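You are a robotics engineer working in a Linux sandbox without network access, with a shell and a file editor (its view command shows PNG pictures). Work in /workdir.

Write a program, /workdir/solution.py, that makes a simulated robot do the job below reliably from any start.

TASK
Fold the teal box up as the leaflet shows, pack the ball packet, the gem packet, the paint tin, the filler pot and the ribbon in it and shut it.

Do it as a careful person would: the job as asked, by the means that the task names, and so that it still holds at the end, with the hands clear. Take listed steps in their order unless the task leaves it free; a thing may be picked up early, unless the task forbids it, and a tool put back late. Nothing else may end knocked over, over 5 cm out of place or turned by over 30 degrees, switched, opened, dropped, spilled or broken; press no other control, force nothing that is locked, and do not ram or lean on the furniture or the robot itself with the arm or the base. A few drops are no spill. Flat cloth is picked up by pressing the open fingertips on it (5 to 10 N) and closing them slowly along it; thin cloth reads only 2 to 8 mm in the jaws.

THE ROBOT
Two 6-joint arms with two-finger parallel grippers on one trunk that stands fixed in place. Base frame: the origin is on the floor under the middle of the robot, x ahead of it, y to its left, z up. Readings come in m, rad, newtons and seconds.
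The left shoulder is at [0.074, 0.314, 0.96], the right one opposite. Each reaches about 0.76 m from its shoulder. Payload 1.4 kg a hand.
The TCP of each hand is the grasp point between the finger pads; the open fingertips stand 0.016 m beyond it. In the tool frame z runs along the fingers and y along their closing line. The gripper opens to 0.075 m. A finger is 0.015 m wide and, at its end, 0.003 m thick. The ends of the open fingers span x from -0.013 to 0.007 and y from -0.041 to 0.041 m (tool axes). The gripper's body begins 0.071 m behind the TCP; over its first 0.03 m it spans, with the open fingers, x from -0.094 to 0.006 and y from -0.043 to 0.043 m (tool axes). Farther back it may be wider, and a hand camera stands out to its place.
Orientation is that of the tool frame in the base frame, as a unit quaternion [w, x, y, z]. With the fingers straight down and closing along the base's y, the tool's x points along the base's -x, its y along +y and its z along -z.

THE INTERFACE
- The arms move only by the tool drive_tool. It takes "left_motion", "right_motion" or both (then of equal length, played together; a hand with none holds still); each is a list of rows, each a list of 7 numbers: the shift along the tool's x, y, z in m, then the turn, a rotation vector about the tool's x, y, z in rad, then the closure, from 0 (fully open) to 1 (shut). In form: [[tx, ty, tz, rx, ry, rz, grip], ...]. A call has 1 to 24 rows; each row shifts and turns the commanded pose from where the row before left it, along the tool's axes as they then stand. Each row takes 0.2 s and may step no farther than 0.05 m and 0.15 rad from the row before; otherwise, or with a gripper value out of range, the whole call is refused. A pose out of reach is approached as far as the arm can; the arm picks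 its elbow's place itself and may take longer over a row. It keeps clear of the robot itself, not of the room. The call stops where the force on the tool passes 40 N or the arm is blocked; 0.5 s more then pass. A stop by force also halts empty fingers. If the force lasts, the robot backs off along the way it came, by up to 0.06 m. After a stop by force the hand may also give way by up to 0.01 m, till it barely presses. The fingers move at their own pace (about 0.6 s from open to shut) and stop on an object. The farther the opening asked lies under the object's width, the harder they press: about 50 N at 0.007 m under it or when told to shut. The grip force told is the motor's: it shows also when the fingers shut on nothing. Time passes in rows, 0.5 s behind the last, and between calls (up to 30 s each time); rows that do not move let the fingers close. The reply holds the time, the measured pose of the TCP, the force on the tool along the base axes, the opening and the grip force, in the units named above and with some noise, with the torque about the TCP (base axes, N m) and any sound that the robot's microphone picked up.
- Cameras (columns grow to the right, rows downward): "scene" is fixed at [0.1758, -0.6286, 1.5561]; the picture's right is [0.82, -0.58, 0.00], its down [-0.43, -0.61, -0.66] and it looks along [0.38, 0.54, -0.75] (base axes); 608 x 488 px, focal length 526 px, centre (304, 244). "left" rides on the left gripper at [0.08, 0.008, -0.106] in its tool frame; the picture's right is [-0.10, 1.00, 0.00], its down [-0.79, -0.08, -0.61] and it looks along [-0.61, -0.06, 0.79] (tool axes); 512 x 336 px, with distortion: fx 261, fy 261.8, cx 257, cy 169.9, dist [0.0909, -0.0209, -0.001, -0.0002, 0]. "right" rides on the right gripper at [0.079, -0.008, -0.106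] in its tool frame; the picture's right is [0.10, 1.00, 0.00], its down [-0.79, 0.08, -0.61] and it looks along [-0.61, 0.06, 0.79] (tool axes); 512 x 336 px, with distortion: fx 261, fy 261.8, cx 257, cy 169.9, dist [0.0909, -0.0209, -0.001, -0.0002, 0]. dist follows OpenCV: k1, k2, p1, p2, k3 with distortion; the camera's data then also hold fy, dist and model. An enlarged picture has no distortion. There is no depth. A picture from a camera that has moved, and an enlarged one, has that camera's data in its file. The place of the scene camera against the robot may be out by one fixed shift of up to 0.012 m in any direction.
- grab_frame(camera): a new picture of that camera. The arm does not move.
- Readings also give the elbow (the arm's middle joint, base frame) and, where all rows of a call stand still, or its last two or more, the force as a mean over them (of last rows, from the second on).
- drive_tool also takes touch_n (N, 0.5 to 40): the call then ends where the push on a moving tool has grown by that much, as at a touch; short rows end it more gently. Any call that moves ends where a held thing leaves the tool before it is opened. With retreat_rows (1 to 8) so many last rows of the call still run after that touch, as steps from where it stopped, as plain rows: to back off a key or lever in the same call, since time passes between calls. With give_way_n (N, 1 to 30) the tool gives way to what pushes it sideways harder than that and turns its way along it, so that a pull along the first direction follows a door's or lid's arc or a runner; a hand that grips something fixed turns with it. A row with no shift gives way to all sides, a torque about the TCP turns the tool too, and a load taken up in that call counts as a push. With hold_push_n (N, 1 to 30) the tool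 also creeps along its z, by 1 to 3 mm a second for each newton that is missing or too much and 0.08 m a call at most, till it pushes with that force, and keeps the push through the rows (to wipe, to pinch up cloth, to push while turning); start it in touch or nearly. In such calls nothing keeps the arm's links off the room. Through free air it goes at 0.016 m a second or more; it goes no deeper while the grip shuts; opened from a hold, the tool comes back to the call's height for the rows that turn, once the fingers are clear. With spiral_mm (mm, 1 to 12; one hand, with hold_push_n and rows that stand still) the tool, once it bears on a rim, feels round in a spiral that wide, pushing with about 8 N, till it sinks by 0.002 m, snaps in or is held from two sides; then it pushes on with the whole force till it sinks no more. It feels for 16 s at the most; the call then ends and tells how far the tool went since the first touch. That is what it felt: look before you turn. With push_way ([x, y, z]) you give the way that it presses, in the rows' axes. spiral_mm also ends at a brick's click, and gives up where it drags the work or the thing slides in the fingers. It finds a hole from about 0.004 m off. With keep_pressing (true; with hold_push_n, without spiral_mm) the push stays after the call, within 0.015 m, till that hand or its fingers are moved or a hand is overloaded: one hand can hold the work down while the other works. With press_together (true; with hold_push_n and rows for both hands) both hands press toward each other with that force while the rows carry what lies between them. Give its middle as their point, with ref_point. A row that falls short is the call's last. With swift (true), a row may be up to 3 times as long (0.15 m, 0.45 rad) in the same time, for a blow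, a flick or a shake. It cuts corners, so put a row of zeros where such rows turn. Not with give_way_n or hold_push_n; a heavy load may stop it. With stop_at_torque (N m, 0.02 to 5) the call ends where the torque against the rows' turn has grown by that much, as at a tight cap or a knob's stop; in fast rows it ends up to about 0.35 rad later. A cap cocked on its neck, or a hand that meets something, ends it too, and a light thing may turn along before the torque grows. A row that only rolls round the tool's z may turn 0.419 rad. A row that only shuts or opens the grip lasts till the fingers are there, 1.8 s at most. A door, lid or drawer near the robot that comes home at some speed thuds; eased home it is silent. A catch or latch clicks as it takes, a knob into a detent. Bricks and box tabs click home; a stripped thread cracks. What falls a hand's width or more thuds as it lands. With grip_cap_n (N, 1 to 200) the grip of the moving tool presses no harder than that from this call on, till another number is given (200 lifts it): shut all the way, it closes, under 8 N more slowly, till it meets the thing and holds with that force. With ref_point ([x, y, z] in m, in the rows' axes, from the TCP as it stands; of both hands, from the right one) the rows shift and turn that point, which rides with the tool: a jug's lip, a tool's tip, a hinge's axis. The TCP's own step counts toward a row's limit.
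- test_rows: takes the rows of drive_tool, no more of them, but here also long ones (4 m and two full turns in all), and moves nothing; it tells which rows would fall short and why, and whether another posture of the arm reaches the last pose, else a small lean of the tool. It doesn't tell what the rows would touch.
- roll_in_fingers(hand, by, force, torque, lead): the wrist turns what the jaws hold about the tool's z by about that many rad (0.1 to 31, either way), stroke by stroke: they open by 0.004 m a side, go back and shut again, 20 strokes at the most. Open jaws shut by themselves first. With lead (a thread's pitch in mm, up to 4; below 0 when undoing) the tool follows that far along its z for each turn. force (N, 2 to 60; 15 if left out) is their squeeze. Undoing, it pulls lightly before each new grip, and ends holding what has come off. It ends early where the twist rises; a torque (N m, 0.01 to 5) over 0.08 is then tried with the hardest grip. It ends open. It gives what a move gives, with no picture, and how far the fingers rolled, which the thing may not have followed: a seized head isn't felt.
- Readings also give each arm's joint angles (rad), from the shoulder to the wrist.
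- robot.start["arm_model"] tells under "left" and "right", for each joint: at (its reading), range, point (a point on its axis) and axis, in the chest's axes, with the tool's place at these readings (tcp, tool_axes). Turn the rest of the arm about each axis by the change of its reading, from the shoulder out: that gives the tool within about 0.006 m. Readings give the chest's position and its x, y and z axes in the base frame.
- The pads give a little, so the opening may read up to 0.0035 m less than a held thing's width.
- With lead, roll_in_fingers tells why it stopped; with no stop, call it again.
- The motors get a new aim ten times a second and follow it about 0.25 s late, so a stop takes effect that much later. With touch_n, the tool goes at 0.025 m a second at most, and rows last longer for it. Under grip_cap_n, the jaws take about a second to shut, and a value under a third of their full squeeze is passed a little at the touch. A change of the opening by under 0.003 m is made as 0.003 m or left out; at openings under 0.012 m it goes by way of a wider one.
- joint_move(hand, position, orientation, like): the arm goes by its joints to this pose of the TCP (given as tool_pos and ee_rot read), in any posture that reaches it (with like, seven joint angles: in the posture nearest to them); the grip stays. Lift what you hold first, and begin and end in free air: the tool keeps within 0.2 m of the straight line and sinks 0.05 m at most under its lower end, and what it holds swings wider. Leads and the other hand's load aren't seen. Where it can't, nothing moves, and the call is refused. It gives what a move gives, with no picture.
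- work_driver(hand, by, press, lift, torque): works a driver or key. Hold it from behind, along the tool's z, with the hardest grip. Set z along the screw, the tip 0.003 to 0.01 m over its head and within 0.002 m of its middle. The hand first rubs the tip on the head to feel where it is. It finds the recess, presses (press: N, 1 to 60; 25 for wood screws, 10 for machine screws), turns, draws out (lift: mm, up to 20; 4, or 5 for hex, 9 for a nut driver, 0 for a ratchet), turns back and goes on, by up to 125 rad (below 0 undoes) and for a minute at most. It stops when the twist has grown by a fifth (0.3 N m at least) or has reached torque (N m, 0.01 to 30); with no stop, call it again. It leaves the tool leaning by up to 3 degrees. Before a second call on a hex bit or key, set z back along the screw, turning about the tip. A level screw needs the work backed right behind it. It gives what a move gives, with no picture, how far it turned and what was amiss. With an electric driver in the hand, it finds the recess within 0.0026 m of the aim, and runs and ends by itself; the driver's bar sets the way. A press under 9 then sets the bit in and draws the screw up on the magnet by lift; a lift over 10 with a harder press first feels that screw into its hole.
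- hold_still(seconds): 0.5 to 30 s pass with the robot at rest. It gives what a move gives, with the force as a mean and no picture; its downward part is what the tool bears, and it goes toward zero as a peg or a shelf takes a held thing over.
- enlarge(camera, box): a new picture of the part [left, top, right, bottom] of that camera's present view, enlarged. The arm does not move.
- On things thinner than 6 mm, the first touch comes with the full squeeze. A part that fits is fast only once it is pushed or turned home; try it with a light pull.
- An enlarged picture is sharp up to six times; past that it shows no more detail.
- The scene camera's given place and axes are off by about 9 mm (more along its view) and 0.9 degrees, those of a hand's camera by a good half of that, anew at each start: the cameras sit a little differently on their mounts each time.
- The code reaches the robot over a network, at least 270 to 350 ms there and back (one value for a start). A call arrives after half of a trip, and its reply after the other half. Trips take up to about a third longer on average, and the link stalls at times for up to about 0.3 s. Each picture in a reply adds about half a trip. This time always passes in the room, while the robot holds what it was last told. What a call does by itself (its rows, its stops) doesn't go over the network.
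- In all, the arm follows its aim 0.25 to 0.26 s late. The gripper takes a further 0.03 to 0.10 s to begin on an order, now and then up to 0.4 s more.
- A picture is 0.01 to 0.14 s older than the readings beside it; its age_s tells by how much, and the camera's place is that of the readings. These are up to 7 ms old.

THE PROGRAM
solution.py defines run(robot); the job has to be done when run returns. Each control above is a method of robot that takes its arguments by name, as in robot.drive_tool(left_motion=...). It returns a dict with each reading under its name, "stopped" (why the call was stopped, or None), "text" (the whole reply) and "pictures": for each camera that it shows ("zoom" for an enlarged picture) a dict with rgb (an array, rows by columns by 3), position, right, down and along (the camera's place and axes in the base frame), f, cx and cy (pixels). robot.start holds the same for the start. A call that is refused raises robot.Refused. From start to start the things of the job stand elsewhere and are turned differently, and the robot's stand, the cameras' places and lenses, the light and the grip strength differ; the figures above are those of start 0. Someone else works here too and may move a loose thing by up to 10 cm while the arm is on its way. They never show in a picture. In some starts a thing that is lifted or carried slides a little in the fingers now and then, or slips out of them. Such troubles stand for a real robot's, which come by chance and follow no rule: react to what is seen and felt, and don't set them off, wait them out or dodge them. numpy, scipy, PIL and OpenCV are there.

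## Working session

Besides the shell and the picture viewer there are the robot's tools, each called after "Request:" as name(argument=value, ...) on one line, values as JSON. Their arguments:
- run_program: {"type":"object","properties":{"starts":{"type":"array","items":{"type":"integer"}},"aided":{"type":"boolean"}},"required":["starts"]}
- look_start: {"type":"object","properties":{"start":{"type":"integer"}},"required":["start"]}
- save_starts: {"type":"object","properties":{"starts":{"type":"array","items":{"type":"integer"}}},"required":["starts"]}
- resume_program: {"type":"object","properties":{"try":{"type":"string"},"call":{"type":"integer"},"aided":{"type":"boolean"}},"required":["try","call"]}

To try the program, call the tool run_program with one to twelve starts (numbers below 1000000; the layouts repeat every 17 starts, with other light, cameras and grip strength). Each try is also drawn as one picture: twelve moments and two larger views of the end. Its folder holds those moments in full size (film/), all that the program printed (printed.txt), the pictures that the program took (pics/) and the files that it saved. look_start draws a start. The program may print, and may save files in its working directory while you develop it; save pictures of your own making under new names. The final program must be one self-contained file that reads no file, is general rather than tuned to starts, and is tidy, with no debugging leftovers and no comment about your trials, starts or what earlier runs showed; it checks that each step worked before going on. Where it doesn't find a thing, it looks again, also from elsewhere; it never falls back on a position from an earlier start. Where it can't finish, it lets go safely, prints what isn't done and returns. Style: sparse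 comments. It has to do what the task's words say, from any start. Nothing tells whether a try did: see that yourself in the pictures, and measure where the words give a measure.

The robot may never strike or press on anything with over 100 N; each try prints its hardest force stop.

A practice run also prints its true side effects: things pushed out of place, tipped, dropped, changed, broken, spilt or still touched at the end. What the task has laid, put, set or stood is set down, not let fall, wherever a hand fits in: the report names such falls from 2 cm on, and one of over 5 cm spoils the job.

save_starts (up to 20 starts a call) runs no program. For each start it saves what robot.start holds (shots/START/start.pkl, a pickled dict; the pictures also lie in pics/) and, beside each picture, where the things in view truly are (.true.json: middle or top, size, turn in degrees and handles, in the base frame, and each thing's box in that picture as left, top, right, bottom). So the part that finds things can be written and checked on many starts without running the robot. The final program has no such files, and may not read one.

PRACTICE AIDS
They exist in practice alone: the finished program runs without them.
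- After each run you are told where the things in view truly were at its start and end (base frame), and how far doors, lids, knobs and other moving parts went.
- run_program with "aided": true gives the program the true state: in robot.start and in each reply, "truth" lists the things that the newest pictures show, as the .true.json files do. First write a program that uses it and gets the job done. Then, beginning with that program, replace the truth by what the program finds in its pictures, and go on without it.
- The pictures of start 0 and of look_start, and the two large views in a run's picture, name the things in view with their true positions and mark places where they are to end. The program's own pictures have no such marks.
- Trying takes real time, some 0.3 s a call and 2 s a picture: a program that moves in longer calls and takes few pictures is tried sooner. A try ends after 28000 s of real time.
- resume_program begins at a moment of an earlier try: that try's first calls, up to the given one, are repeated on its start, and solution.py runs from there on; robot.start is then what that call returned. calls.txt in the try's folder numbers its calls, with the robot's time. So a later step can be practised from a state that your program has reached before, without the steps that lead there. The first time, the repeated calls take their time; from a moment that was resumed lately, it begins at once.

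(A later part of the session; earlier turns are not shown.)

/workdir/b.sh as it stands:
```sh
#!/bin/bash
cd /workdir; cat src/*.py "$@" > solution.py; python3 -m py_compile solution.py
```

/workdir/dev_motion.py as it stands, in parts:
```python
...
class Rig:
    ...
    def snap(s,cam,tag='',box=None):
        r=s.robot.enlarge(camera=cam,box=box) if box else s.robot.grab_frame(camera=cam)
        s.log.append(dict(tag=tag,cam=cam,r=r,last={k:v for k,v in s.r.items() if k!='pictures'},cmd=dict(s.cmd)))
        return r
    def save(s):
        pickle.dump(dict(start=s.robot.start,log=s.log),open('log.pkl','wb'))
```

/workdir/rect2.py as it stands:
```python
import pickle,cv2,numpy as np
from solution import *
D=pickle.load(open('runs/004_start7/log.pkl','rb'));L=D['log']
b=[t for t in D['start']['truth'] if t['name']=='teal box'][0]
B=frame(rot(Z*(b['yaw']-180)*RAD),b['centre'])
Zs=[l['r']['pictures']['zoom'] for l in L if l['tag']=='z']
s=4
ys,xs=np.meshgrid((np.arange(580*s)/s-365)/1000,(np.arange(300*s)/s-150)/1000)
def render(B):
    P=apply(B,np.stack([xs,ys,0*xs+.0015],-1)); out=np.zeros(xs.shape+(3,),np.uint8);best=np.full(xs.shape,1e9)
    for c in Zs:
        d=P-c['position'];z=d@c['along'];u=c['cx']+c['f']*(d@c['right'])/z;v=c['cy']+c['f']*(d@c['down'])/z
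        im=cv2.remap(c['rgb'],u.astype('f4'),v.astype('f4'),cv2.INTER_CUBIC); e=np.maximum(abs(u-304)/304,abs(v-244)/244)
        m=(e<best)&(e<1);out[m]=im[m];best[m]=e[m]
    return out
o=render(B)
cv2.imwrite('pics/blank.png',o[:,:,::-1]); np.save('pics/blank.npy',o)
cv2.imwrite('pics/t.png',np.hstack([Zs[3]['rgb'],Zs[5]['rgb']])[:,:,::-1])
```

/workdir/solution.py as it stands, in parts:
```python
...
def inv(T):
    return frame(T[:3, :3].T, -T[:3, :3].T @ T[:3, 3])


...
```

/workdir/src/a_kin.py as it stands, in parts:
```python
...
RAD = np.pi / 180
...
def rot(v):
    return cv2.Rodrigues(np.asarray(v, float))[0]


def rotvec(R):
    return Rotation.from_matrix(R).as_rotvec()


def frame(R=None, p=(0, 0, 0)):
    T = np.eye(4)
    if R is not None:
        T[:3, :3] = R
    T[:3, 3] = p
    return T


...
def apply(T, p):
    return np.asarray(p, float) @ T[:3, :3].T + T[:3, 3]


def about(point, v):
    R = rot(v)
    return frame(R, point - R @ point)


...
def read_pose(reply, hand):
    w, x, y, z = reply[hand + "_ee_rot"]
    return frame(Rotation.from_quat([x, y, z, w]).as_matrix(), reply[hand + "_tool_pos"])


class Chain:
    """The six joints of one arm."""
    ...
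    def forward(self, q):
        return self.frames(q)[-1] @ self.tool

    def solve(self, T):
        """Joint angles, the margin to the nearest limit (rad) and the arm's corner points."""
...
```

View /workdir/pics/t.png

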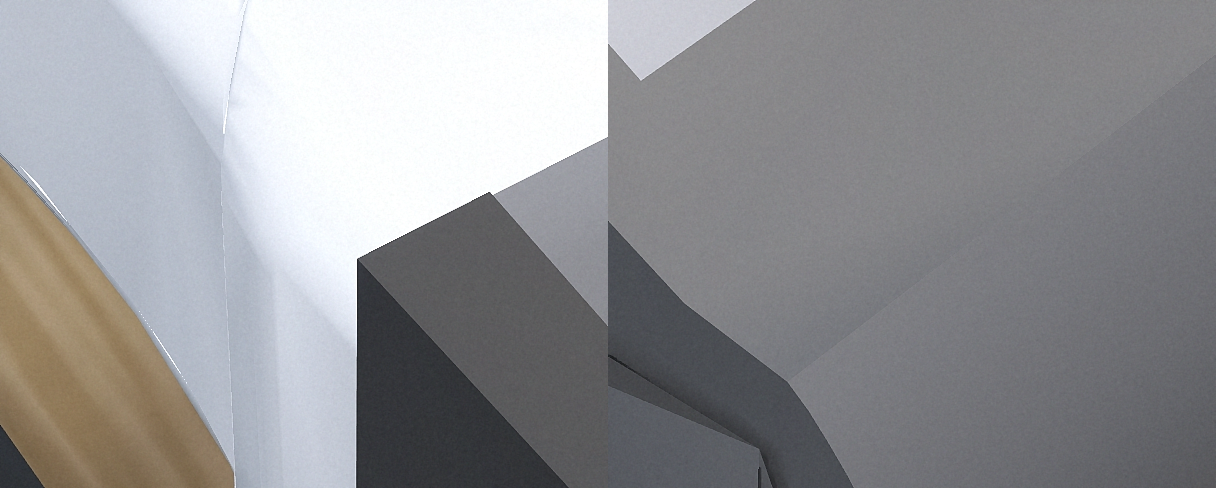

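```bash
cd /workdir; cat > exp.py <<'E'
def run(robot):
    g=Rig(robot)
    b=[t for t in robot.start['truth'] if t['name']=='teal box'][0]
    B=frame(rot(Z*(b['yaw']-180)*RAD),b['centre'])
    c=robot.start['pictures']['scene']
    for x in(-.07,.07):
        for y in(-.29,-.15,0,.14):
            d=apply(B,[x,y,0])-c['position']; z=d@c['along']
            u=c['cx']+c['f']*(d@c['right'])/z; v=c['cy']+c['f']*(d@c['down'])/z; half=c['f']/z*.085
            g.snap('scene','z',[int(max(0,u-half*1.25)),int(max(0,v-half)),int(min(608,u+half*1.25)),int(min(488,v+half))])
    g.save()
E
./b.sh dev_motion.py exp.py
```

```text
(no output)
```

Request:
run_program(starts=[9], aided=true)

```text
start 9: the program ran to its end; ended at 4 s after 8 calls; force stops 0; side effects: none; picture: runs/005_start9/film.png
truly, at the start (base frame, m): teal box middle [0.48, -0.189, 0.741], turned 168.0 degrees; ball packet middle [0.686, 0.229, 0.758], turned -77.0 degrees; teal box inside top [0.48, -0.191, 0.743], turned 168.0 degrees; gem packet middle [0.617, 0.171, 0.757], turned -77.0 degrees; paint tin middle [0.518, 0.23, 0.758], turned -77.0 degrees; filler pot middle [0.537, 0.152, 0.758], turned -77.0 degrees; ribbon middle [0.599, 0.249, 0.757], turned -77.0 degrees; teal box right side middle [0.374, -0.167, 0.741], turned to -0.0 degrees (shut 90.0, open 0.0); teal box right front ear middle [0.397, -0.057, 0.741], turned to -0.0 degrees (shut 90.0, open 0.0); teal box right back ear middle [0.351, -0.278, 0.741], turned to 0.0 degrees (shut 90.0, open 0.0); teal box front wall middle [0.503, -0.078, 0.741], turned to -0.0 degrees (shut 90.0, open 0.0); teal box wall top middle [0.509, -0.049, 0.741], turned to -0.0 degrees (shut 90.0, open 0.0); teal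 box inner wall middle [0.515, -0.02, 0.741], turned to -0.0 degrees (shut 90.0, open 0.0); teal box back wall middle [0.457, -0.3, 0.741], turned to -0.0 degrees (shut 90.0, open 0.0); teal box right lid wing middle [0.339, -0.39, 0.741], turned to 0.0 degrees (shut 90.0, open 0.0); teal box left side middle [0.586, -0.211, 0.741], turned to -0.0 degrees (shut 90.0, open 0.0)
truly, at the end (base frame, m): teal box middle [0.48, -0.189, 0.741], turned 168.0 degrees; ball packet middle [0.686, 0.229, 0.758], turned -77.0 degrees; teal box inside top [0.48, -0.191, 0.743], turned 168.0 degrees; gem packet middle [0.617, 0.171, 0.757], turned -77.0 degrees; paint tin middle [0.518, 0.23, 0.758], turned -77.0 degrees; filler pot middle [0.537, 0.152, 0.758], turned -77.0 degrees; ribbon middle [0.599, 0.249, 0.757], turned -77.0 degrees; teal box right side middle [0.374, -0.167, 0.741], turned to -0.0 degrees (shut 90.0, open 0.0); teal box right front ear middle [0.397, -0.057, 0.741], turned to -0.0 degrees (shut 90.0, open 0.0); teal box right back ear middle [0.351, -0.278, 0.741], turned to 0.0 degrees (shut 90.0, open 0.0); teal box front wall middle [0.503, -0.078, 0.741], turned to -0.0 degrees (shut 90.0, open 0.0); teal box wall top middle [0.509, -0.049, 0.741], turned to -0.0 degrees (shut 90.0, open 0.0); teal box inner wall middle [0.515, -0.02, 0.741], turned to -0.0 degrees (shut 90.0, open 0.0); teal box back wall middle [0.457, -0.3, 0.741], turned to -0.0 degrees (shut 90.0, open 0.0); teal box right lid wing middle [0.339, -0.39, 0.741], turned to 0.0 degrees (shut 90.0, open 0.0); teal box left side middle [0.586, -0.211, 0.741], turned to -0.0 degrees (shut 90.0, open 0.0)
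truly, parts that move: teal box right side turns from 90 (shut) to 0 (open) degrees: -0 at the start, -0 to -0 on the way, -0 at the end; teal box right front ear turns from 90 (shut) to 0 (open) degrees: -0 at the start, -0 to -0 on the way, -0 at the end; teal box right back ear turns from 90 (shut) to 0 (open) degrees: 0 at the start, 0 to 0 on the way, 0 at the end; teal box front wall turns from 90 (shut) to 0 (open) degrees: -0 at the start, -0 to -0 on the way, -0 at the end; teal box wall top turns from 90 (shut) to 0 (open) degrees: -0 at the start, -0 to -0 on the way, -0 at the end; teal box inner wall turns from 90 (shut) to 0 (open) degrees: -0 at the start, -0 to -0 on the way, -0 at the end; teal box back wall turns from 90 (shut) to 0 (open) degrees: -0 at the start, -0 to -0 on the way, -0 at the end; teal box right lid wing turns from 90 (shut) to 0 (open) degrees: 0 at the start, 0 to 0 on the way, 0 at the end
```

```bash
cd /workdir; sed -i 's/004_start7/005_start9/' rect2.py; python3 rect2.py
```

```text
(no output)
```

View /workdir/pics/t.png

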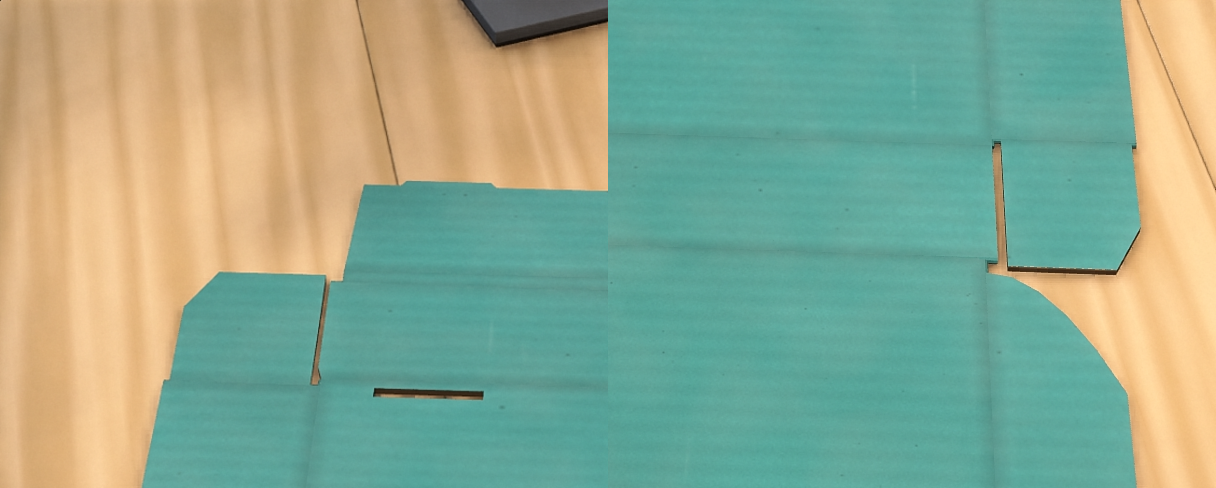

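```bash
cd /workdir; cat > outline.py <<'E'
import cv2,numpy as np
from scipy.ndimage import gaussian_filter1d as G
from scipy.optimize import least_squares
o=np.load('pics/blank.npy').astype('f4');s=4
Hm=np.eye(3)
def warp(Hm):
    A=np.array([[0,s,365*s],[s,0,150*s],[0,0,1.]])
    return cv2.warpPerspective(o,A@Hm@np.linalg.inv(A),(o.shape[1],o.shape[0]),flags=cv2.INTER_LINEAR|cv2.WARP_INVERSE_MAP)
from solution import *
import rect2
Bc=rect2.B.copy()
for it in range(5):
    if it==0:
        m=((o[...,1]-o[...,0])>25); yy,xx=np.nonzero(m); print(yy.mean()/s-150,xx.mean()/s-365, yy.min()/s-150,yy.max()/s-150,xx.min()/s-365,xx.max()/s-365)
        Hm=np.array([[1,0,yy.mean()/s-150],[0,1,xx.mean()/s-365+76],[0,0,1]])
    w=warp(Hm); g=w[...,1]+w[...,2]; obs=[]
    R=10 if it<2 else 4
    def mn(p,c):
        p=G(p,5)-G(p,30); i=np.argmin(p[int(c-R*s):int(c+R*s)])+int(c-R*s); return i/s
    for y in(86.6,-86.6,-139.6,-302.4):
        for x in(-45,0,45):
            obs.append((1,x,y,mn(g[(x+150-18)*s:(x+150+18)*s].mean(0),(y+365)*s)-365))
    for x,yl in((81.5,(-50,0,50)),(-81.5,(-50,0,50)),(76.5,(-250,-200)),(-76.5,(-250,-200))):
        for y in yl: obs.append((0,x,y,mn(g[:,(y+365-20)*s:(y+365+20)*s].mean(1),(x+150)*s)-150))
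    def HH(p): return np.eye(3)+np.r_[p[:6],p[6:]*1e-3,0].reshape(3,3)
    def res(p):
        r=[]
        for k,x,y,v in obs:
            q=HH(p)@[x,y,1]; r.append(q[k]/q[2]-v)
        return r
    f=least_squares(res,np.zeros(8),loss='soft_l1'); Hm=Hm@HH(f.x)
print(np.round(f.fun,1))
w=warp(Hm); m=((w[...,1]-w[...,0])>28).astype('u1')
cs,_=cv2.findContours(m,cv2.RETR_CCOMP,cv2.CHAIN_APPROX_NONE)
for c in cs:
    if len(c)>200:
        a=cv2.approxPolyDP(c,2.0,True)[:,0]
        print([(round(float(p[1]/s-150),1),round(float(p[0]/s-365),1)) for p in a])
E
python3 outline.py
```

```text
18.331656847303947 -86.22746519660035 -114.25 149.75 -359.5 177.0
[-0.5 -0.2 -0.5  2.2  1.7  1.4 -0.3 -0.3 -0.1 -0.1 -0.4 -0.2  0.3  0.8
  1.6 -0.2 -1.1 -1.3 -3.1 -2.3  2.8  2.7]
[(-71.5, 168.2), (-73.8, 146.5), (-75.2, 120.0), (-76.0, 118.5), (-79.2, 118.5), (-79.8, 116.8), (-80.2, 76.2), (-79.0, 71.8), (-79.8, 68.8), (-82.5, 68.8), (-81.8, 109.2), (-82.2, 121.5), (-117.8, 121.5), (-128.0, 103.5), (-128.8, 69.0), (-130.5, 68.0), (-133.5, -29.5), (-134.8, -86.2), (-133.0, -88.5), (-134.0, -123.5), (-124.5, -142.8), (-86.5, -142.8), (-85.2, -87.8), (-83.0, -87.0), (-81.5, -90.5), (-82.2, -140.5), (-81.5, -141.5), (-79.2, -141.5), (-78.5, -143.0), (-79.0, -146.5), (-86.8, -147.8), (-96.2, -153.5), (-105.0, -162.5), (-115.0, -176.5), (-124.8, -194.5), (-127.0, -277.8), (-126.0, -278.8), (-81.2, -296.8), (-81.0, -303.5), (-79.8, -304.8), (-75.8, -304.8), (-74.8, -305.8), (-63.5, -349.5), (64.0, -348.8), (75.2, -305.2), (76.2, -304.0), (81.0, -303.5), (81.8, -302.0), (82.0, -295.5), (127.0, -276.8), (125.0, -193.2), (115.8, -176.5), (106.0, -162.5), (96.0, -152.5), (87.5, -147.2), (81.2, -146.5), (79.0, -145.0), (79.2, -141.8), (82.8, -140.5), (82.0, -90.2), (83.5, -86.8), (84.8, -86.5), (85.8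, -87.8), (87.0, -142.2), (124.8, -142.0), (134.2, -122.5), (126.0, 108.0), (118.2, 121.0), (82.5, 121.0), (83.2, 69.0), (82.5, 68.2), (80.8, 68.2), (79.8, 71.2), (80.8, 75.5), (80.2, 116.0), (79.8, 118.2), (76.0, 119.0), (73.8, 153.2), (72.0, 168.5), (59.8, 168.5), (57.2, 171.0), (29.5, 171.0), (25.0, 168.2), (-22.8, 168.2), (-26.0, 168.8), (-28.0, 171.0), (-57.0, 171.0), (-59.2, 168.5)]
[(26.0, 64.0), (26.0, 67.0), (26.8, 67.8), (32.5, 68.0), (61.5, 67.8), (62.2, 64.2), (60.0, 63.2), (32.5, 63.2)]
[(-61.5, 64.2), (-61.2, 67.5), (-60.5, 68.0), (-26.0, 68.0), (-25.2, 67.2), (-25.2, 64.2), (-26.0, 63.5), (-58.2, 63.2)]
```

```bash
cd /workdir; sed -i 's/Hm=np.array(\[\[1,0,yy.mean()\/s-150\],\[0,1,xx.mean()\/s-365+76\],\[0,0,1\]\])/Hm=np.array([[.985,0,18],[0,.982,-18.5],[0,0,1]])/; s/R=10 if it<2 else 4/R=6 if it<2 else 3/' outline.py; python3 outline.py
```

```text
18.331656847303947 -86.22746519660035 -114.25 149.75 -359.5 177.0
[ 0.8 -2.7  1.3 -0.1 -0.6 -0.7 -0.   0.1  0.3  0.2 -0.1  0.2  0.2 -0.3
 -0.6 -0.  -0.1  0.9  0.5  0.2 -0.8 -0. ]
[(-76.0, 207.0), (-78.0, 177.8), (-79.0, 148.0), (-80.0, 147.0), (-83.0, 147.0), (-83.5, 146.0), (-83.2, 98.0), (-82.0, 93.2), (-82.5, 88.5), (-84.2, 88.0), (-85.5, 89.2), (-86.0, 150.5), (-123.5, 150.8), (-133.5, 130.2), (-133.2, 89.0), (-135.0, 88.0), (-134.8, -5.5), (-134.0, -83.0), (-132.0, -86.2), (-131.8, -123.5), (-121.8, -143.2), (-84.5, -143.2), (-84.5, -85.2), (-84.0, -84.5), (-82.5, -84.5), (-80.8, -88.5), (-80.5, -141.0), (-79.8, -142.0), (-77.5, -142.0), (-76.8, -144.8), (-77.5, -147.2), (-85.0, -148.5), (-93.8, -154.2), (-102.8, -164.2), (-111.5, -177.8), (-120.8, -196.8), (-120.2, -279.0), (-119.2, -280.0), (-76.8, -297.0), (-76.2, -303.8), (-75.0, -305.0), (-70.8, -305.2), (-59.0, -347.5), (60.0, -346.8), (71.0, -305.5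), (72.5, -304.2), (76.5, -303.8), (77.2, -302.2), (77.2, -296.5), (120.5, -278.0), (121.0, -195.2), (112.0, -177.2), (103.5, -164.0), (96.2, -155.8), (86.0, -148.2), (78.2, -146.8), (77.5, -146.0), (77.5, -143.0), (78.2, -141.8), (80.8, -141.8), (81.2, -141.0), (81.5, -88.0), (82.5, -85.0), (84.5, -84.2), (85.2, -85.8), (85.2, -142.8), (122.2, -142.8), (132.0, -123.0), (131.5, 134.0), (123.8, 149.5), (86.8, 149.8), (86.0, 137.5), (86.0, 88.5), (84.0, 87.5), (83.0, 88.2), (82.5, 91.2), (83.8, 96.8), (84.0, 143.0), (83.8, 146.0), (80.2, 146.5), (79.5, 147.8), (77.0, 204.5), (76.2, 206.8), (65.5, 206.5), (63.5, 206.8), (61.0, 209.8), (50.2, 210.0), (30.2, 209.8), (27.5, 206.8), (-22.2, 206.8), (-27.2, 207.2), (-30.0, 210.2), (-60.5, 210.2), (-63.0, 207.2)]
[(26.8, 83.2), (27.0, 86.5), (27.8, 87.2), (63.5, 87.2), (64.2, 83.0), (61.5, 82.0), (28.8, 82.2)]
[(-63.5, 83.5), (-63.5, 86.2), (-62.5, 87.8), (-27.2, 87.8), (-26.0, 86.5), (-26.0, 83.5), (-26.8, 82.5), (-58.8, 82.2), (-62.2, 82.5)]
```

```bash
cd /workdir; cat >> outline.py <<'E'
print('----')
con=[(1,-134,88.3,83.5),(1,-134,-84.3,-83.5),(1,85,88,83.5),(1,-85,88.3,83.5),(1,83.5,-84.4,-83.5),(1,-83,-84.5,-83.5),(1,-82,147,139.7),(1,82,146.4,139.7),(1,-79,-142,-139.7),(1,79.5,-141.8,-139.7),(1,-73,-305.1,-302.4),(1,74,-304.1,-302.4),
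(0,-135,85,-134.8),(0,-134,-80,-134.8),(0,132,-120,132.8),(0,131.5,130,131.5),(0,-131.8,-120,-132.8)]
con=con[:-3]
sym=[((-123.5,150.8),(123.8,149.5)),((-120.2,-279),(120.5,-278)),((-121.8,-143.2),(122.2,-142.8)),((-76,207),(76.3,206.8)),((-59,-347.5),(60,-346.8)),((-120.8,-196.8),(121,-195.2)),((-83.5,146),(83.9,146))]
def ap(H,p): q=H@[p[0],p[1],1]; return q[:2]/q[2]
def res(p):
    H=HH(p); r=[ap(H,(x,y))[k]-v for k,x,y,v in con]
    for a,b in sym: r+=list(.5*(ap(H,a)*[-1,1]-ap(H,b)))
    return r
f=least_squares(res,np.zeros(8)); print(np.round(f.fun,1)); Hm=Hm@np.linalg.inv(HH(f.x))
w=warp(Hm); m=((w[...,1]-w[...,0])>28).astype('u1')
cs,_=cv2.findContours(m,cv2.RETR_CCOMP,cv2.CHAIN_APPROX_NONE)
for c in cs:
    if len(c)>200:
        a=cv2.approxPolyDP(c,2.0,True)[:,0]
        print([(round(float(p[1]/s-150),1),round(float(p[0]/s-365),1)) for p in a])
E
python3 outline.py | sed -n '/----/,$p'
```

```text
----
[ 0.   0.3  0.2  0.1 -0.   0.  -0.1 -0.2 -0.2 -0.4 -0.   0.2  0.2 -0.2
 -0.1  0.2  0.   0.1 -0.1  0.1  0.1 -0.2 -0.1  0.   0.1 -0.4  0.  -0.3]
[(-60.5, -345.5), (61.0, -345.2), (72.2, -303.5), (73.0, -302.5), (77.8, -302.0), (78.5, -300.5), (78.8, -294.5), (122.8, -276.2), (122.8, -193.8), (113.8, -176.0), (104.5, -162.0), (95.2, -152.0), (87.8, -147.0), (78.8, -145.0), (78.2, -140.5), (81.2, -140.0), (82.0, -138.2), (81.8, -87.8), (83.5, -83.5), (85.0, -83.5), (85.5, -84.2), (85.8, -141.0), (123.5, -141.0), (133.2, -121.5), (130.8, 126.8), (122.5, 142.8), (85.8, 142.8), (85.5, 84.2), (84.5, 83.2), (82.5, 84.0), (82.0, 88.0), (83.2, 93.0), (83.0, 138.8), (82.5, 139.5), (79.8, 139.5), (78.8, 140.2), (76.2, 190.0), (75.2, 196.8), (62.5, 196.8), (60.2, 199.5), (29.8, 199.5), (26.8, 196.5), (-26.2, 196.5), (-27.8, 197.0), (-29.8, 199.5), (-60.0, 199.5), (-62.8, 196.5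), (-75.5, 196.2), (-78.8, 140.2), (-83.0, 139.2), (-83.0, 92.2), (-81.8, 87.8), (-82.8, 83.5), (-84.8, 83.5), (-85.2, 84.2), (-85.8, 143.0), (-122.8, 143.0), (-132.8, 123.2), (-132.8, 84.2), (-134.2, 83.5), (-134.8, 82.2), (-135.0, -82.5), (-133.2, -84.5), (-133.0, -86.0), (-133.2, -121.5), (-123.5, -141.0), (-85.8, -141.0), (-85.5, -84.2), (-84.5, -83.2), (-83.2, -83.5), (-81.8, -87.0), (-81.8, -138.8), (-81.2, -139.8), (-78.8, -140.0), (-78.0, -141.2), (-78.5, -145.0), (-86.0, -146.2), (-95.5, -152.2), (-104.2, -161.8), (-114.0, -176.5), (-122.5, -193.2), (-122.8, -276.2), (-78.8, -294.2), (-78.2, -301.0), (-77.0, -302.2), (-73.0, -302.5), (-72.0, -303.8)]
[(26.2, 79.2), (26.5, 82.2), (27.5, 83.0), (62.8, 83.0), (63.8, 80.8), (63.8, 79.0), (62.2, 78.0), (27.0, 78.2)]
[(-63.5, 79.0), (-63.5, 82.2), (-62.0, 83.2), (-27.5, 83.2), (-26.2, 81.8), (-26.2, 79.2), (-27.0, 78.2), (-60.2, 78.0)]
```

```bash
cd /workdir; cat > src/b_box.py <<'E'


TABLE = 0.740
CARD = 0.0028


def mirrored(points):
    return [(-x, y) for x, y in points[::-1]]


def build_panels():
    """name: (parent, hinge point, hinge axis, outline) in the flat blank; x to the far side, y to the front."""
    def whole(half):
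        return half + mirrored(half)

    ear = [(85.6, 83.5), (133, 83.5), (133, 122.5), (123.2, 142.3), (85.6, 142.3)]
    wing = [(76.5, -295), (122.7, -276.2), (122.7, -193.5), (114, -176.3), (104.3, -162), (95.4, -152.1),
            (86, -146.3), (76.5, -145)]
    table = {
        "base": (None, (0, 0), X, whole([(81.5, -86.5), (81.5, 86.5)])),
        "front": ("base", (0, 86.5), X, whole([(83, 86.5), (83, 139.7)])),
        "top": ("front", (0, 139.7), X, whole([(78.8, 139.7), (78.5, 146.5)])),
        "inner": ("top", (0, 146.5), X, whole([(78.5, 146.5), (75.5, 196.5), (63, 196.5), (60, 199.5),
                                               (30, 199.5), (27, 196.5)])),
        "back": ("base", (0, -86.5), -X, whole([(81.7, -139.7), (81.7, -86.5)])),
        "lid": ("back", (0, -139.7), -X, whole([(78.2, -302.4), (78.2, -139.7)])),
        "flap": ("lid", (0, -302.4), -X, whole([(60.7, -345.3), (72.5, -302.4)])),
    }
    for side, s in (("far", 1), ("near", -1)):
        flip = (lambda p: p) if s > 0 else mirrored
        table[side] = ("base", (81.5 * s, 0), -s * Y, flip([(81.5, -83.5), (134.8, -83.5), (134.8, 83.5), (81.5, 83.5)]))
        table[side + " front ear"] = (side, (0, 83.5), X, flip(ear))
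        table[side + " back ear"] = (side, (0, -83.5), -X, flip([(x, -y) for x, y in ear[::-1]]))
        table[side + " wing"] = ("lid", (76.5 * s, 0), -s * Y, flip(wing))
    return {name: (parent, np.r_[hinge, 0] / 1000, axis, np.array(outline) / 1000)
            for name, (parent, hinge, axis, outline) in table.items()}


PANELS = build_panels()
NAMES = list(PANELS)
SLOTS = [np.array([(x0, 78.1), (x0, 83.1), (x0 + 37, 83.1), (x0 + 37, 78.1)]) / 1000 for x0 in (-63.5, 26.5)]


def inside(outline, p):
    a, b = outline, np.roll(outline, -1, 0)
    x, y = p[:, :1], p[:, 1:2]
    crossing = (a[:, 1] > y) != (b[:, 1] > y)
    at = a[:, 0] + (y - a[:, 1]) * (b[:, 0] - a[:, 0]) / (b[:, 1] - a[:, 1] + 1e-12)
    return (crossing & (x < at)).sum(1) % 2 == 1


def rim_samples(step=0.004):
    """Points along the cut edges and creases: panel, place, direction, and the panel across a crease or -1."""
    rows = []
    for i, name in enumerate(NAMES):
        parent, _, _, outline = PANELS[name]
        kin = [n for n in NAMES if n == parent or PANELS[n][0] == name]
        for loop in [outline] + (SLOTS if name == "base" else []):
            for a, b in zip(loop, np.roll(loop, -1, 0)):
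                length = np.linalg.norm(b - a)
                n = int(length / step)
                d = (b - a) / length
                for p in a + np.outer((np.arange(n) + 0.5) / max(n, 1), b - a):
                    beyond = (p + 0.001 * np.array([d[1], -d[0]]))[None]
                    across = [NAMES.index(k) for k in kin if inside(PANELS[k][3], beyond)[0]]
                    rows.append((i, *p, *d, across[0] if across else -1))
    rows = np.array(rows)
    zero = np.zeros(len(rows))
    return rows[:, 0].astype(int), np.c_[rows[:, 1:3], zero], np.c_[rows[:, 3:5], zero], rows[:, 5].astype(int)


RIM_PANEL, RIM_AT, RIM_WAY, RIM_ACROSS = rim_samples()


class Box:
    """Where the base lies and how far each crease is folded (rad)."""

    def __init__(self, x, y, yaw, fold=None):
        self.x, self.y, self.yaw = x, y, yaw
        self.fold = dict.fromkeys(NAMES[1:], 0.0) | (fold or {})

    @property
    def pose(self):
        return frame(rot(Z * self.yaw), [self.x, self.y, TABLE + CARD / 2])

    def folded(self, fold):
        return Box(self.x, self.y, self.yaw, self.fold | fold)

    def frames(self, pose=None):
        out = {"base": self.pose if pose is None else pose}
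        for name in NAMES[1:]:
            parent, hinge, axis, _ = PANELS[name]
            out[name] = out[parent] @ about(hinge, axis * self.fold[name])
        return out
E
cat > src/c_see.py <<'E'


class View:
    """A picture with its lens; pose is where the camera was read to be."""

    def __init__(self, picture):
        self.rgb = picture["rgb"]
        R = np.column_stack([picture["right"], picture["down"], picture["along"]])
        u, _, vt = np.linalg.svd(R)
        self.pose = frame(u @ vt, picture["position"])
        self.f = np.array([picture["f"], picture.get("fy", picture["f"])])
        self.centre = np.array([picture["cx"], picture["cy"]]) - 0.5
        self.dist = np.array(picture.get("dist", np.zeros(5)), float)
        self.size = np.array(self.rgb.shape[1::-1])
        self.soft = cv2.GaussianBlur(self.rgb.astype(np.float32), (0, 0), 0.7)

    def project(self, c):
        n = c[..., :2] / np.maximum(c[..., 2:], 1e-3)
        x, y = n[..., 0], n[..., 1]
        k1, k2, p1, p2, _ = self.dist
        r2 = np.minimum(x * x + y * y, 2.5)
        gain = 1 + k1 * r2 + k2 * r2 * r2
        out = np.stack([x * gain + 2 * p1 * x * y + p2 * (r2 + 2 * x * x),
                        y * gain + p1 * (r2 + 2 * y * y) + 2 * p2 * x * y], -1)
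        return out * self.f + self.centre

    def rays(self, pixels):
        K = np.array([[self.f[0], 0, self.centre[0]], [0, self.f[1], self.centre[1]], [0, 0, 1]])
        n = cv2.undistortPoints(np.asarray(pixels, float).reshape(-1, 1, 2), K, self.dist)[:, 0]
        return np.c_[n, np.ones(len(n))]

    def on_plane(self, pixels, height, pose):
        d = self.rays(pixels) @ pose[:3, :3].T
        return pose[:3, 3] + d * ((height - pose[2, 3]) / np.minimum(d[:, 2], -1e-3))[:, None]

    def holds(self, uv, margin=3):
        return ((uv > margin) & (uv < self.size - 1 - margin)).all(-1)

    def sample(self, uv, image=None):
        uv = uv.astype(np.float32)
        return cv2.remap(self.soft if image is None else image, uv[..., 0], uv[..., 1], cv2.INTER_LINEAR,
                         borderMode=cv2.BORDER_REPLICATE)


def tealness(rgb):
    """About 0.3 or more on the card, near 0 on grey, below 0 on wood."""
    r, g, b = np.moveaxis(np.asarray(rgb, np.float32), -1, 0)
    return (np.minimum(g, b + 0.25 * g) - r) / (g + 12)
E
cat > fit0.py <<'E'
import pickle,sys
exec(open('src/a_kin.py').read()+open('src/b_box.py').read()+open('src/c_see.py').read())
def fitflat(v,box,C,show=None):
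    m=RIM_ACROSS<0; P=apply(box.pose,RIM_AT[m]+[0,0,CARD/2]); D=RIM_WAY[m]@box.pose[:3,:3].T; O=np.cross(D,Z)
    for R in (30,30,20,14,8,5,3,3):
        Ci=inv(C); c=apply(Ci,P); uv=v.project(c); t=v.project(apply(Ci,P+D*.001))-uv; t/=np.linalg.norm(t,axis=1)[:,None]+1e-9
        n=np.c_[-t[:,1],t[:,0]]; n*=np.sign(((v.project(apply(Ci,P+O*.001))-uv)*n).sum(1))[:,None]
        s=np.arange(-R-3,R+3.1,.5); pts=uv[:,None]+n[:,None]*s[:,None]; col=v.sample(pts)
        a=col[...,1]-col[...,0]; te=tealness(col)
        g=a[:,4:-8]-a[:,8:-4]
        ok=(te[:,2:-10]>.2)&(te[:,10:-2]<-.05)&v.holds(pts[:,6:-6])
        ok[:,1:-1]&=(g[:,1:-1]>=g[:,:-2])&(g[:,1:-1]>=g[:,2:])
        ss=s[6:-6]; sc=np.where(ok,np.abs(ss),1e3); k=sc.argmin(1); good=(sc.min(1)<1e3)&(c[:,2]>.03)
        i=np.arange(len(k)); kk=np.clip(k,1,len(ss)-2); den=g[i,kk-1]-2*g[i,kk]+g[i,kk+1]; off=ss[k]+.25*np.clip((g[i,kk-1]-g[i,kk+1])/np.minimum(den,-1e-3),-1,1)
        tgt=(uv+n*off[:,None])[good]; ng=n[good]; Pg=P[good]
        f=least_squares(lambda x:np.r_[((v.project(apply(inv(C@frame(rot(x[3:]),x[:3])),Pg))-tgt)*ng).sum(1),x[:3]*30,x[3:]*10],np.zeros(6),loss='cauchy',f_scale=max(.5,R/6),x_scale=[.01]*3+[.05]*3)
        C=C@frame(rot(f.x[3:]),f.x[:3])
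    r=f.fun[:-6]; cov=np.linalg.inv(f.jac.T@f.jac)
    return C,(np.abs(r)<1).sum(),np.median(np.abs(r)),np.median(r),np.sqrt(np.diag(cov))
if __name__=='__main__':
  for run in sys.argv[1:]:
    D=pickle.load(open(f'runs/{run}/log.pkl','rb'));L=D['log']
    b=[t for t in D['start']['truth'] if t['name']=='teal box'][0]
    box=Box(*b['centre'][:2],(b['yaw']-180)*RAD); out=[]
    for l in L[:36]:
        h=l['cam']; v=View(l['r']['pictures'][h]); C,n,e,bias,sd=fitflat(v,box,v.pose)
        T=read_pose(l['last'],h); M=inv(T)@v.pose; Tt=C@inv(M)
        q=np.array(l['last'][h+'_joint angles'])[Chain.USED]; ch=Chain(D['start'],h)
        dq=ch.solve(Tt)[0]-q
        print(h,n,'%.2f %.2f'%(e,bias),np.round(sd[:3].max()*1e3,1),'dp',np.round((Tt-T)[:3,3]*1e3,1),'dr',np.round(rotvec(T[:3,:3].T@Tt[:3,:3])/RAD,1),'dq',np.round(dq/RAD,1))
        out.append(dict(h=h,C=C,M=M,T=T,q=q,n=n,e=e,sd=sd))
    pickle.dump(out,open(f'runs/{run}/fit.pkl','wb'))
E
python3 fit0.py 004_start7
```

```text
right 183 0.15 -0.01 1.4 dp [ 3.5  0.4 -2.4] dr [ 2.2 -2.3  0.6] dq [ 0.9 -0.1  0.7 -1.4  2.7  1.1]
right 168 0.16 0.03 1.8 dp [3.1 2.  0.6] dr [1.8 2.4 0.3] dq [ 2.   0.   0.  -0.8  2.5  2.2]
right 199 0.19 0.02 1.5 dp [0.2 1.3 0.3] dr [2.4 1.1 0.1] dq [ 1.4 -0.4  0.7 -0.9  2.6  1.5]
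right 136 0.13 0.00 3.0 dp [4.9 2.8 2.6] dr [2.7 0.9 0.7] dq [ 0.6  0.8 -0.9 -0.1  2.7  1.2]
right 161 0.12 0.02 2.9 dp [-5.4  2.3 -7.6] dr [ 1.7 -0.8 -0.3] dq [ 0.5 -1.   2.5 -2.2  1.8  0.6]
right 133 0.19 0.02 3.1 dp [ 3.5  2.  -4.8] dr [3.2 0.2 1.4] dq [ 1.5  1.3 -1.1  0.   3.   3. ]
right 150 0.27 0.12 1.3 dp [ 1.1 -1.8 -2.5] dr [ 2.  -1.3  0.7] dq [ 0.7 -0.5  1.2 -1.9  1.9  1.2]
right 127 0.07 -0.02 3.3 dp [-0.8  0.4  1.9] dr [ 0.2 -2.   0.3] dq [ 0.9 -0.8  0.9 -0.6  1.8  1. ]
right 150 0.16 0.01 1.0 dp [2.1 1.7 2.4] dr [1.9 1.8 0.6] dq [ 1.8  0.8 -0.4 -0.5  3.   2.3]
right 141 0.10 -0.01 1.9 dp [ 4.4 -0.5 -0.1] dr [1.8 2.  0.5] dq [ 0.6  0.4 -0.3 -0.7  2.4  1.1]
right 126 0.11 -0.00 1.0 dp [-0.9  0.8 -6. ] dr [ 2.6 -0.7  0.2] dq [ 1.2 -0.1  0.6 -1.4  2.7  1.8]
right 127 0.13 -0.06 1.2 dp [ 3.6  0.6 -1.6] dr [ 2.9 -0.8  1.1] dq [ 1.   0.6 -0.6 -0.3  2.9  2. ]
right 258 0.16 0.02 0.9 dp [-1.1 -0.  -5.4] dr [ 2.7  0.3 -0. ] dq [ 1.2 -0.7  1.7 -2.3  2.3  1.6]
right 118 0.10 0.03 1.6 dp [ 0.4  0.6 -0.2] dr [2.8 0.7 0.8] dq [ 1.7 -0.5  1.4 -1.6  2.4  1.9]
right 96 0.20 0.11 3.9 dp [ 0.8  3.8 -2.5] dr [2.6 1.8 0.7] dq [ 3.   0.1  1.4 -2.4  3.   3.6]
right 171 0.14 0.03 0.8 dp [ 0.9 -3.2 -0.8] dr [ 1.2 -1.8  0.5] dq [ 0.5 -0.1  0.5 -0.8  2.   0.9]
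right 140 0.17 0.01 2.9 dp [-6.8 -0.3 -4.7] dr [ 0.7 -1.   0. ] dq [-0.1 -0.8  1.6 -0.7  1.1 -0.1]
right 178 0.15 0.01 1.3 dp [ 2.4 -0.  -1.6] dr [ 2.8 -0.5  0.6] dq [ 1.2 -0.   0.4 -1.2  2.7  1.7]
left 104 0.12 -0.02 2.3 dp [-3.9  9.6 -1.4] dr [-1.5  2.4 -0.2] dq [ 0.5 -0.1  1.4  0.8  2.4  1.6]
left 104 0.09 -0.04 1.9 dp [ 1.7 15.8 -0.9] dr [ 1.7  1.7 -1. ] dq [-0.7 -1.3  2.8  0.6  0.8  0.4]
left 203 0.19 0.02 0.9 dp [-1.7 16.4 -0.7] dr [ 1.4  2.8 -0.7] dq [-0.2 -0.8  1.4  2.1  1.8  0.5]
left 187 0.16 0.03 0.9 dp [-0.7 16.6 -0.3] dr [ 1.1  2.8 -0.4] dq [-0.1 -1.2  2.5  1.2  1.7  0.8]
left 172 0.18 0.04 1.0 dp [-3.  12.5  1.7] dr [ 0.   2.9 -0.5] dq [ 0.1 -0.6  0.9  1.8  2.   0.7]
left 133 0.23 -0.07 3.4 dp [-0.7  8.7  4.3] dr [-0.5  2.6 -0.7] dq [ 0.2 -0.7  1.9  0.3  2.4  1.7]
left 126 0.17 -0.04 1.7 dp [-1.9 11.1  1.2] dr [ 1.6  2.4 -0.2] dq [-0.4  0.3 -1.   3.5  0.7  0.8]
left 198 0.12 -0.02 1.5 dp [-0.5 10.5  3.9] dr [-1.8  2.6 -1.6] dq [-0.1  0.4 -1.7  3.9  2.2  0.6]
left 204 0.16 0.01 0.6 dp [-0.4  4.2  1.5] dr [-2.9  0.3 -1.1] dq [ 0.3  0.6 -2.   3.3  2.2  1. ]
left 171 0.11 -0.01 1.3 dp [1.9 2.9 0.5] dr [-2.7 -0.8 -1.5] dq [ 0.3  1.  -2.9  3.3  2.6  1.2]
left 273 0.11 -0.00 0.7 dp [-1.5  6.3  4.1] dr [-2.3  1.7 -1.7] dq [ 0.1  0.3 -1.9  3.8  2.1  1. ]
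left 176 0.21 0.03 0.8 dp [ 5.7  6.  -1.2] dr [-2.4 -1.4 -1.7] dq [-0.4  1.7 -3.7  3.8  2.3  0.7]
left 134 0.22 -0.06 1.2 dp [ 5.8  4.7 -1.3] dr [-2.1 -1.9 -0.9] dq [-0.1  1.4 -2.8  2.5  2.5  0.9]
left 183 0.11 0.02 1.5 dp [ 1.2 20.3 -0.6] dr [ 2.2  2.4 -0.2] dq [-0.6 -1.5  1.8  2.4  1.4 -0.1]
left 236 0.17 -0.02 0.5 dp [ 0.1  8.  -2. ] dr [-3.2  0.3 -1.1] dq [ 0.1  0.4 -1.4  3.5  2.2  0.6]
left 194 0.10 -0.00 1.4 dp [-1.5  6.8 -0.4] dr [-2.3  1.2 -0.3] dq [0.4 0.3 0.1 1.3 2.1 1.2]
left 230 0.21 0.03 1.3 dp [-2.5 16.2 -1. ] dr [ 1.4  2.5 -0.2] dq [-0.2 -1.2  1.6  1.8  1.5  0.2]
left 180 0.14 0.03 1.4 dp [-4.9 10.8  1.5] dr [ 0.1  2.6 -0. ] dq [ 0.4 -0.6  0.9  1.9  2.   0.9]
```

```bash
cd /workdir; python3 fit0.py 004_start5 >/dev/null; cat > cal0.py <<'E'
import pickle,sys
exec(open('src/a_kin.py').read()+open('src/b_box.py').read()+open('src/c_see.py').read())
np.set_printoptions(suppress=True,linewidth=200,precision=2)
def tau(ch,q):
    F=ch.frames(q); T=F[-1]@ch.tool
    pts=[apply(F[i],ch.point[i]) for i in range(6)]
    coms=[(1,1.4,(pts[1]+pts[2])/2),(2,1.0,(pts[2]+pts[3])/2),(3,.47,(pts[3]+pts[4])/2),(4,.4,pts[5]),(5,.7,apply(T,[-.04,0,-.09]))]
    return np.array([sum(np.cross(c-pts[j],-9.81*m*Z)@(F[j][:3,:3]@ch.axis[j]) for k,m,c in coms if k>=j) for j in range(6)])
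for run in ['004_start7','004_start5']:
  D=pickle.load(open(f'runs/{run}/log.pkl','rb')); O=pickle.load(open(f'runs/{run}/fit.pkl','rb'))
  for h in('right','left'):
    ch=Chain(D['start'],h); o=[x for x in O if x['h']==h and x['e']<.3 and x['n']>80]
    M=o[0]['M']; 
    for i,x in enumerate(o): x['tau']=tau(ch,x['q']); x['dir']=np.sign(x['q']-o[i-1]['q'])
    for mode in ('off','sag','play','dir'):
        def res(p):
            r=[]
            for x in o:
                dq=p[:6].copy()
                if mode!='off': dq+=p[12:18]*x['tau']
                if mode in('play',): dq+=p[18:24]*np.tanh(x['tau']/.05)
                if mode in('dir',): dq+=p[18:24]*x['dir']
                T=ch.forward(x['q']+dq)@inv(ch.forward(x['q']))@x['T']
                C=T@M@frame(rot(p[9:12]),p[6:9]); 
                tip=apply(inv(M),[0,0,.016]); w=x['sd'][:3].max()*1e3+.5
                r+=list((apply(C,tip)-apply(x['C'],tip))*1e3/w)+list(rotvec(C[:3,:3].T@x['C'][:3,:3])*200/w)
            return np.r_[r,p[:6]/.05*.4,p[6:9]/.005*.4,p[9:12]/.01*.4,p[12:]/.05*.4]
        f=least_squares(res,np.zeros(24),loss='soft_l1'); r=f.fun[:-24].reshape(-1,6)*np.array([x['sd'][:3].max()*1e3+.5 for x in o])[:,None]
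        print(run,h,mode,'rms',np.sqrt((r**2).mean(0)),'dq',f.x[:6]/RAD,'M',f.x[6:9]*1e3,f.x[9:12]/RAD,'\n      sag',f.x[12:18]/RAD,'x',f.x[18:]/RAD)
E
python3 cal0.py
```

```text
004_start7 right off rms [2.16 1.5  1.3  1.54 1.66 0.64] dq [ 1.18 -0.61  1.15 -1.35  2.19  1.41] M [-1.49  1.56  1.01] [ 0.28 -0.26 -0.09] 
      sag [0. 0. 0. 0. 0. 0.] x [0. 0. 0. 0. 0. 0.]
004_start7 right sag rms [1.98 1.5  1.28 1.37 1.66 0.7 ] dq [ 1.23 -1.08  0.61 -1.01  2.21  1.47] M [-1.72  0.73  2.06] [ 0.31 -0.24 -0.07] 
      sag [-0.    0.04  0.09  0.77  0.34 -1.67] x [0. 0. 0. 0. 0. 0.]
004_start7 right play rms [1.98 1.56 1.27 1.45 1.72 0.64] dq [ 1.21 -0.62  0.52 -1.1   2.2   1.45] M [-1.55  0.8   1.98] [ 0.37 -0.19 -0.03] 
      sag [ 0.    0.05  0.01 -0.02  1.61 -0.05] x [-0.   -0.62  0.52  0.28 -0.27 -0.81]
004_start7 right dir rms [1.88 1.54 1.27 1.4  1.62 0.59] dq [ 1.25 -1.08  0.34 -0.94  2.21  1.48] M [-1.83  0.5   2.26] [ 0.26 -0.25 -0.08] 
      sag [-0.    0.04  0.14  0.61  0.17 -1.47] x [-0.    0.02 -0.   -0.1  -0.05 -0.11]
004_start7 left off rms [1.5  1.74 1.62 1.33 1.93 1.05] dq [-0.39  1.38 -1.12  2.13  2.07  0.65] M [-6.    2.24 -6.16] [-0.46 -0.3  -0.03] 
      sag [0. 0. 0. 0. 0. 0.] x [0. 0. 0. 0. 0. 0.]
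004_start7 left sag rms [1.06 1.73 1.41 1.45 1.15 0.92] dq [-0.46 -0.4  -0.78  1.86  1.87  0.6 ] M [-5.8   0.63 -2.67] [-0.34 -0.17  0.06] 
      sag [ 0.    0.1  -0.03  1.61  0.38  1.65] x [0. 0. 0. 0. 0. 0.]
004_start7 left play rms [1.06 1.8  1.4  1.48 0.98 0.9 ] dq [-0.46 -0.15 -0.41  1.77  1.88  0.6 ] M [-5.81  0.64 -2.73] [-0.39 -0.16  0.06] 
      sag [-0.    0.1  -0.03  1.43  0.39  0.03] x [ 0.   -0.15 -0.41  0.23 -0.04  0.42]
004_start7 left dir rms [1.08 1.59 1.41 1.43 1.16 0.9 ] dq [-0.46 -0.32 -0.84  1.82  1.87  0.61] M [-5.84  0.86 -3.03] [-0.33 -0.18  0.04] 
      sag [ 0.    0.1  -0.03  1.59  0.45  1.22] x [-0.04  0.01  0.03  0.05  0.01 -0.04]
004_start5 right off rms [4.65 6.03 2.75 1.84 1.61 0.8 ] dq [  1.23  -2.76   7.17 -10.3    0.81   0.6 ] M [ -0.14   5.74 -17.36] [-0.36 -0.04  0.  ] 
      sag [0. 0. 0. 0. 0. 0.] x [0. 0. 0. 0. 0. 0.]
004_start5 right sag rms [3.89 6.71 1.95 2.12 1.88 0.76] dq [ 1.17 -5.9   7.4  -8.9   1.16  0.51] M [ -0.54   3.35 -11.94] [-0.39  0.35  0.33] 
      sag [ 0.    0.28 -0.09  0.83  1.06  1.31] x [0. 0. 0. 0. 0. 0.]
004_start5 right play rms [4.06 6.28 1.75 2.3  1.7  0.86] dq [ 1.26 -3.03  4.29 -8.6   1.07  0.58] M [ -1.17   3.51 -11.58] [-0.44  0.19  0.23] 
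      sag [ 0.    0.3  -0.36 -0.9  -1.11  0.03] x [-0.   -3.03  4.29  0.7   0.5   0.56]
004_start5 right dir rms [3.56 5.91 1.98 2.13 2.46 1.07] dq [ 1.03 -6.49  7.32 -9.08  1.3   0.39] M [  0.12   4.09 -10.84] [-0.22  0.55  0.44] 
      sag [-0.    0.33 -0.04  0.13  1.63  4.71] x [ 0.35 -0.16 -0.14 -0.28  0.11  0.14]
004_start5 left off rms [2.4  1.55 2.3  2.08 2.04 1.5 ] dq [ 0.78 -1.15  2.36 -2.81  0.46  1.89] M [-0.82 -0.3  -2.41] [-0.02 -0.52 -0.47] 
      sag [0. 0. 0. 0. 0. 0.] x [0. 0. 0. 0. 0. 0.]
004_start5 left sag rms [2.39 1.42 2.11 2.   1.97 1.42] dq [ 0.8  -3.24  2.21 -2.81  0.46  1.92] M [-0.44 -1.58  0.33] [ 0.19 -0.53 -0.48] 
      sag [0.   0.13 0.09 0.43 1.28 0.81] x [0. 0. 0. 0. 0. 0.]
004_start5 left play rms [2.37 1.45 2.1  2.   1.98 1.44] dq [ 0.8  -1.64  1.19 -2.8   0.46  1.92] M [-0.46 -1.59  0.3 ] [ 0.19 -0.53 -0.48] 
      sag [-0.    0.13  0.05  0.37  1.09  0.03] x [ 0.   -1.64  1.19  0.04  0.04  0.16]
004_start5 left dir rms [2.35 1.36 1.87 1.93 2.   1.47] dq [ 0.84 -3.62  4.12 -2.95  0.56  1.95] M [-0.32 -1.19 -0.49] [ 0.16 -0.6  -0.54] 
      sag [ 0.    0.18 -0.27  0.38  1.11  0.13] x [-0.07 -0.17 -0.23 -0.11 -0.01  0.01]
```

```bash
cd /workdir; python3 fit0.py 004_start5 | head -24
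```

```text
right 180 0.15 -0.01 1.0 dp [-7.5 13.6 -6.2] dr [-1.7 -6.4  1.2] dq [ 3.  -4.7  6.7 -7.9  0.7  2.4]
right 187 0.15 0.01 1.6 dp [-0.7  2.3 -0.8] dr [ 6.1 -2.2 -0.5] dq [ 1.  -6.3  5.1 -5.2  0.3  0.4]
right 216 0.16 -0.02 1.2 dp [-3.7 -0.6  3.1] dr [ 4.1 -4.6 -0.5] dq [ 0.3 -6.5  6.4 -5.9  0.6 -0.3]
right 168 0.20 -0.04 3.0 dp [-12.2  17.1  -2.8] dr [ 3.7 -4.2  2.6] dq [ 4.3 -2.1  2.6 -4.4  1.4  4.6]
right 186 0.11 0.01 1.6 dp [-13.7 -10.2  -6. ] dr [ 1.4 -5.  -3.6] dq [-4.  -4.8  4.9 -3.8 -0.1 -5.1]
right 154 0.13 0.02 2.5 dp [-15.5  -9.   -7.3] dr [-1.3 -5.5 -3.4] dq [-3.6 -4.9  6.  -5.7 -0.  -4.6]
right 139 0.16 0.02 2.9 dp [-3.5 -3.2 -3.5] dr [ 1.  -5.9 -0.4] dq [-0.2 -5.7  7.8 -8.   1.1  0.2]
right 184 0.16 0.01 2.1 dp [-4.1  9.1 -3.6] dr [-0.9 -6.6 -0.6] dq [ 2.  -6.3  8.8 -9.1  1.1  1.4]
right 198 0.23 0.06 0.9 dp [-3.8  1.1 -5.1] dr [ 0.  -6.6  0.7] dq [ 0.5 -6.6  6.9 -6.8  0.2 -0.3]
right 155 0.20 -0.01 0.9 dp [-3.7  7.2  2.6] dr [-4.6 -3.1  1.2] dq [ 1.7 -5.3  6.6 -6.6  0.5  1.2]
right 170 0.12 0.00 1.2 dp [-5.8  8.7  8.2] dr [ 5.2 -3.   1.5] dq [ 4.4 -7.4  3.8 -1.4  2.3  4. ]
right 162 0.22 -0.05 2.2 dp [ 0.5 10.5 -0.7] dr [ 5.6 -2.  -0.7] dq [ 1.7 -4.4  5.4 -6.9  0.4  1. ]
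right 125 0.11 -0.03 0.9 dp [-6.3 -0.5 -0.8] dr [ 0.  -5.5 -3.2] dq [ 0.3 -6.1  7.1 -7.4  1.   0.1]
right 147 0.28 -0.08 1.2 dp [-4.1 11.1 -1.2] dr [ 0.5 -6.4  0.9] dq [ 2.5 -4.8  6.2 -7.5  1.2  2.8]
right 274 0.16 0.04 0.7 dp [-5.7 -5.1 -6.6] dr [ 3.3 -5.6 -2.3] dq [-1.2 -6.4  6.6 -6.3  0.5 -1.8]
right 152 0.17 -0.02 2.0 dp [-3.1  2.5 -4.1] dr [-1.2 -5.8 -2.4] dq [ 0.8 -6.4  9.7 -9.6  1.1  0.7]
right 147 0.13 0.01 2.3 dp [-6.5  5.6 -1.7] dr [ 4.4 -4.7  2.1] dq [ 2.6 -7.9  5.2 -3.2  0.6  2.4]
right 107 0.16 0.05 2.7 dp [-2.7 -1.   3.5] dr [ 5.2 -3.4 -0.5] dq [-0.4 -8.2  5.1 -3.1 -0.3 -1.3]
left 205 0.14 -0.01 0.9 dp [-6.5  1.7  1.7] dr [-0.5 -1.  -1.2] dq [ 0.5 -2.   3.3 -2.4 -0.1  1.6]
left 225 0.28 0.11 1.0 dp [-8.1 -0.5 -0.2] dr [-1.2 -0.3 -1.9] dq [ 1.  -1.1  2.1 -1.9  0.6  2.5]
left 191 0.15 0.00 1.2 dp [-7.5 -1.  -0.7] dr [-0.8 -0.6 -2. ] dq [ 0.9 -0.9  1.8 -1.7  0.1  2.5]
left 203 0.23 -0.01 1.8 dp [-12.1  -4.9  -6. ] dr [-1.3 -1.3 -1.9] dq [ 1.8 -0.6  2.5 -3.   1.   3.1]
left 118 0.12 -0.04 2.5 dp [-16.3  -0.9  -6. ] dr [-3.8  1.7 -1.4] dq [ 2.9 -3.6  8.7 -7.4  3.4  3.9]
left 215 0.17 0.03 0.8 dp [-8.   0.3  2. ] dr [-1.  -0.6 -0.9] dq [ 0.9 -1.8  2.8 -2.1  0.3  1.8]
```

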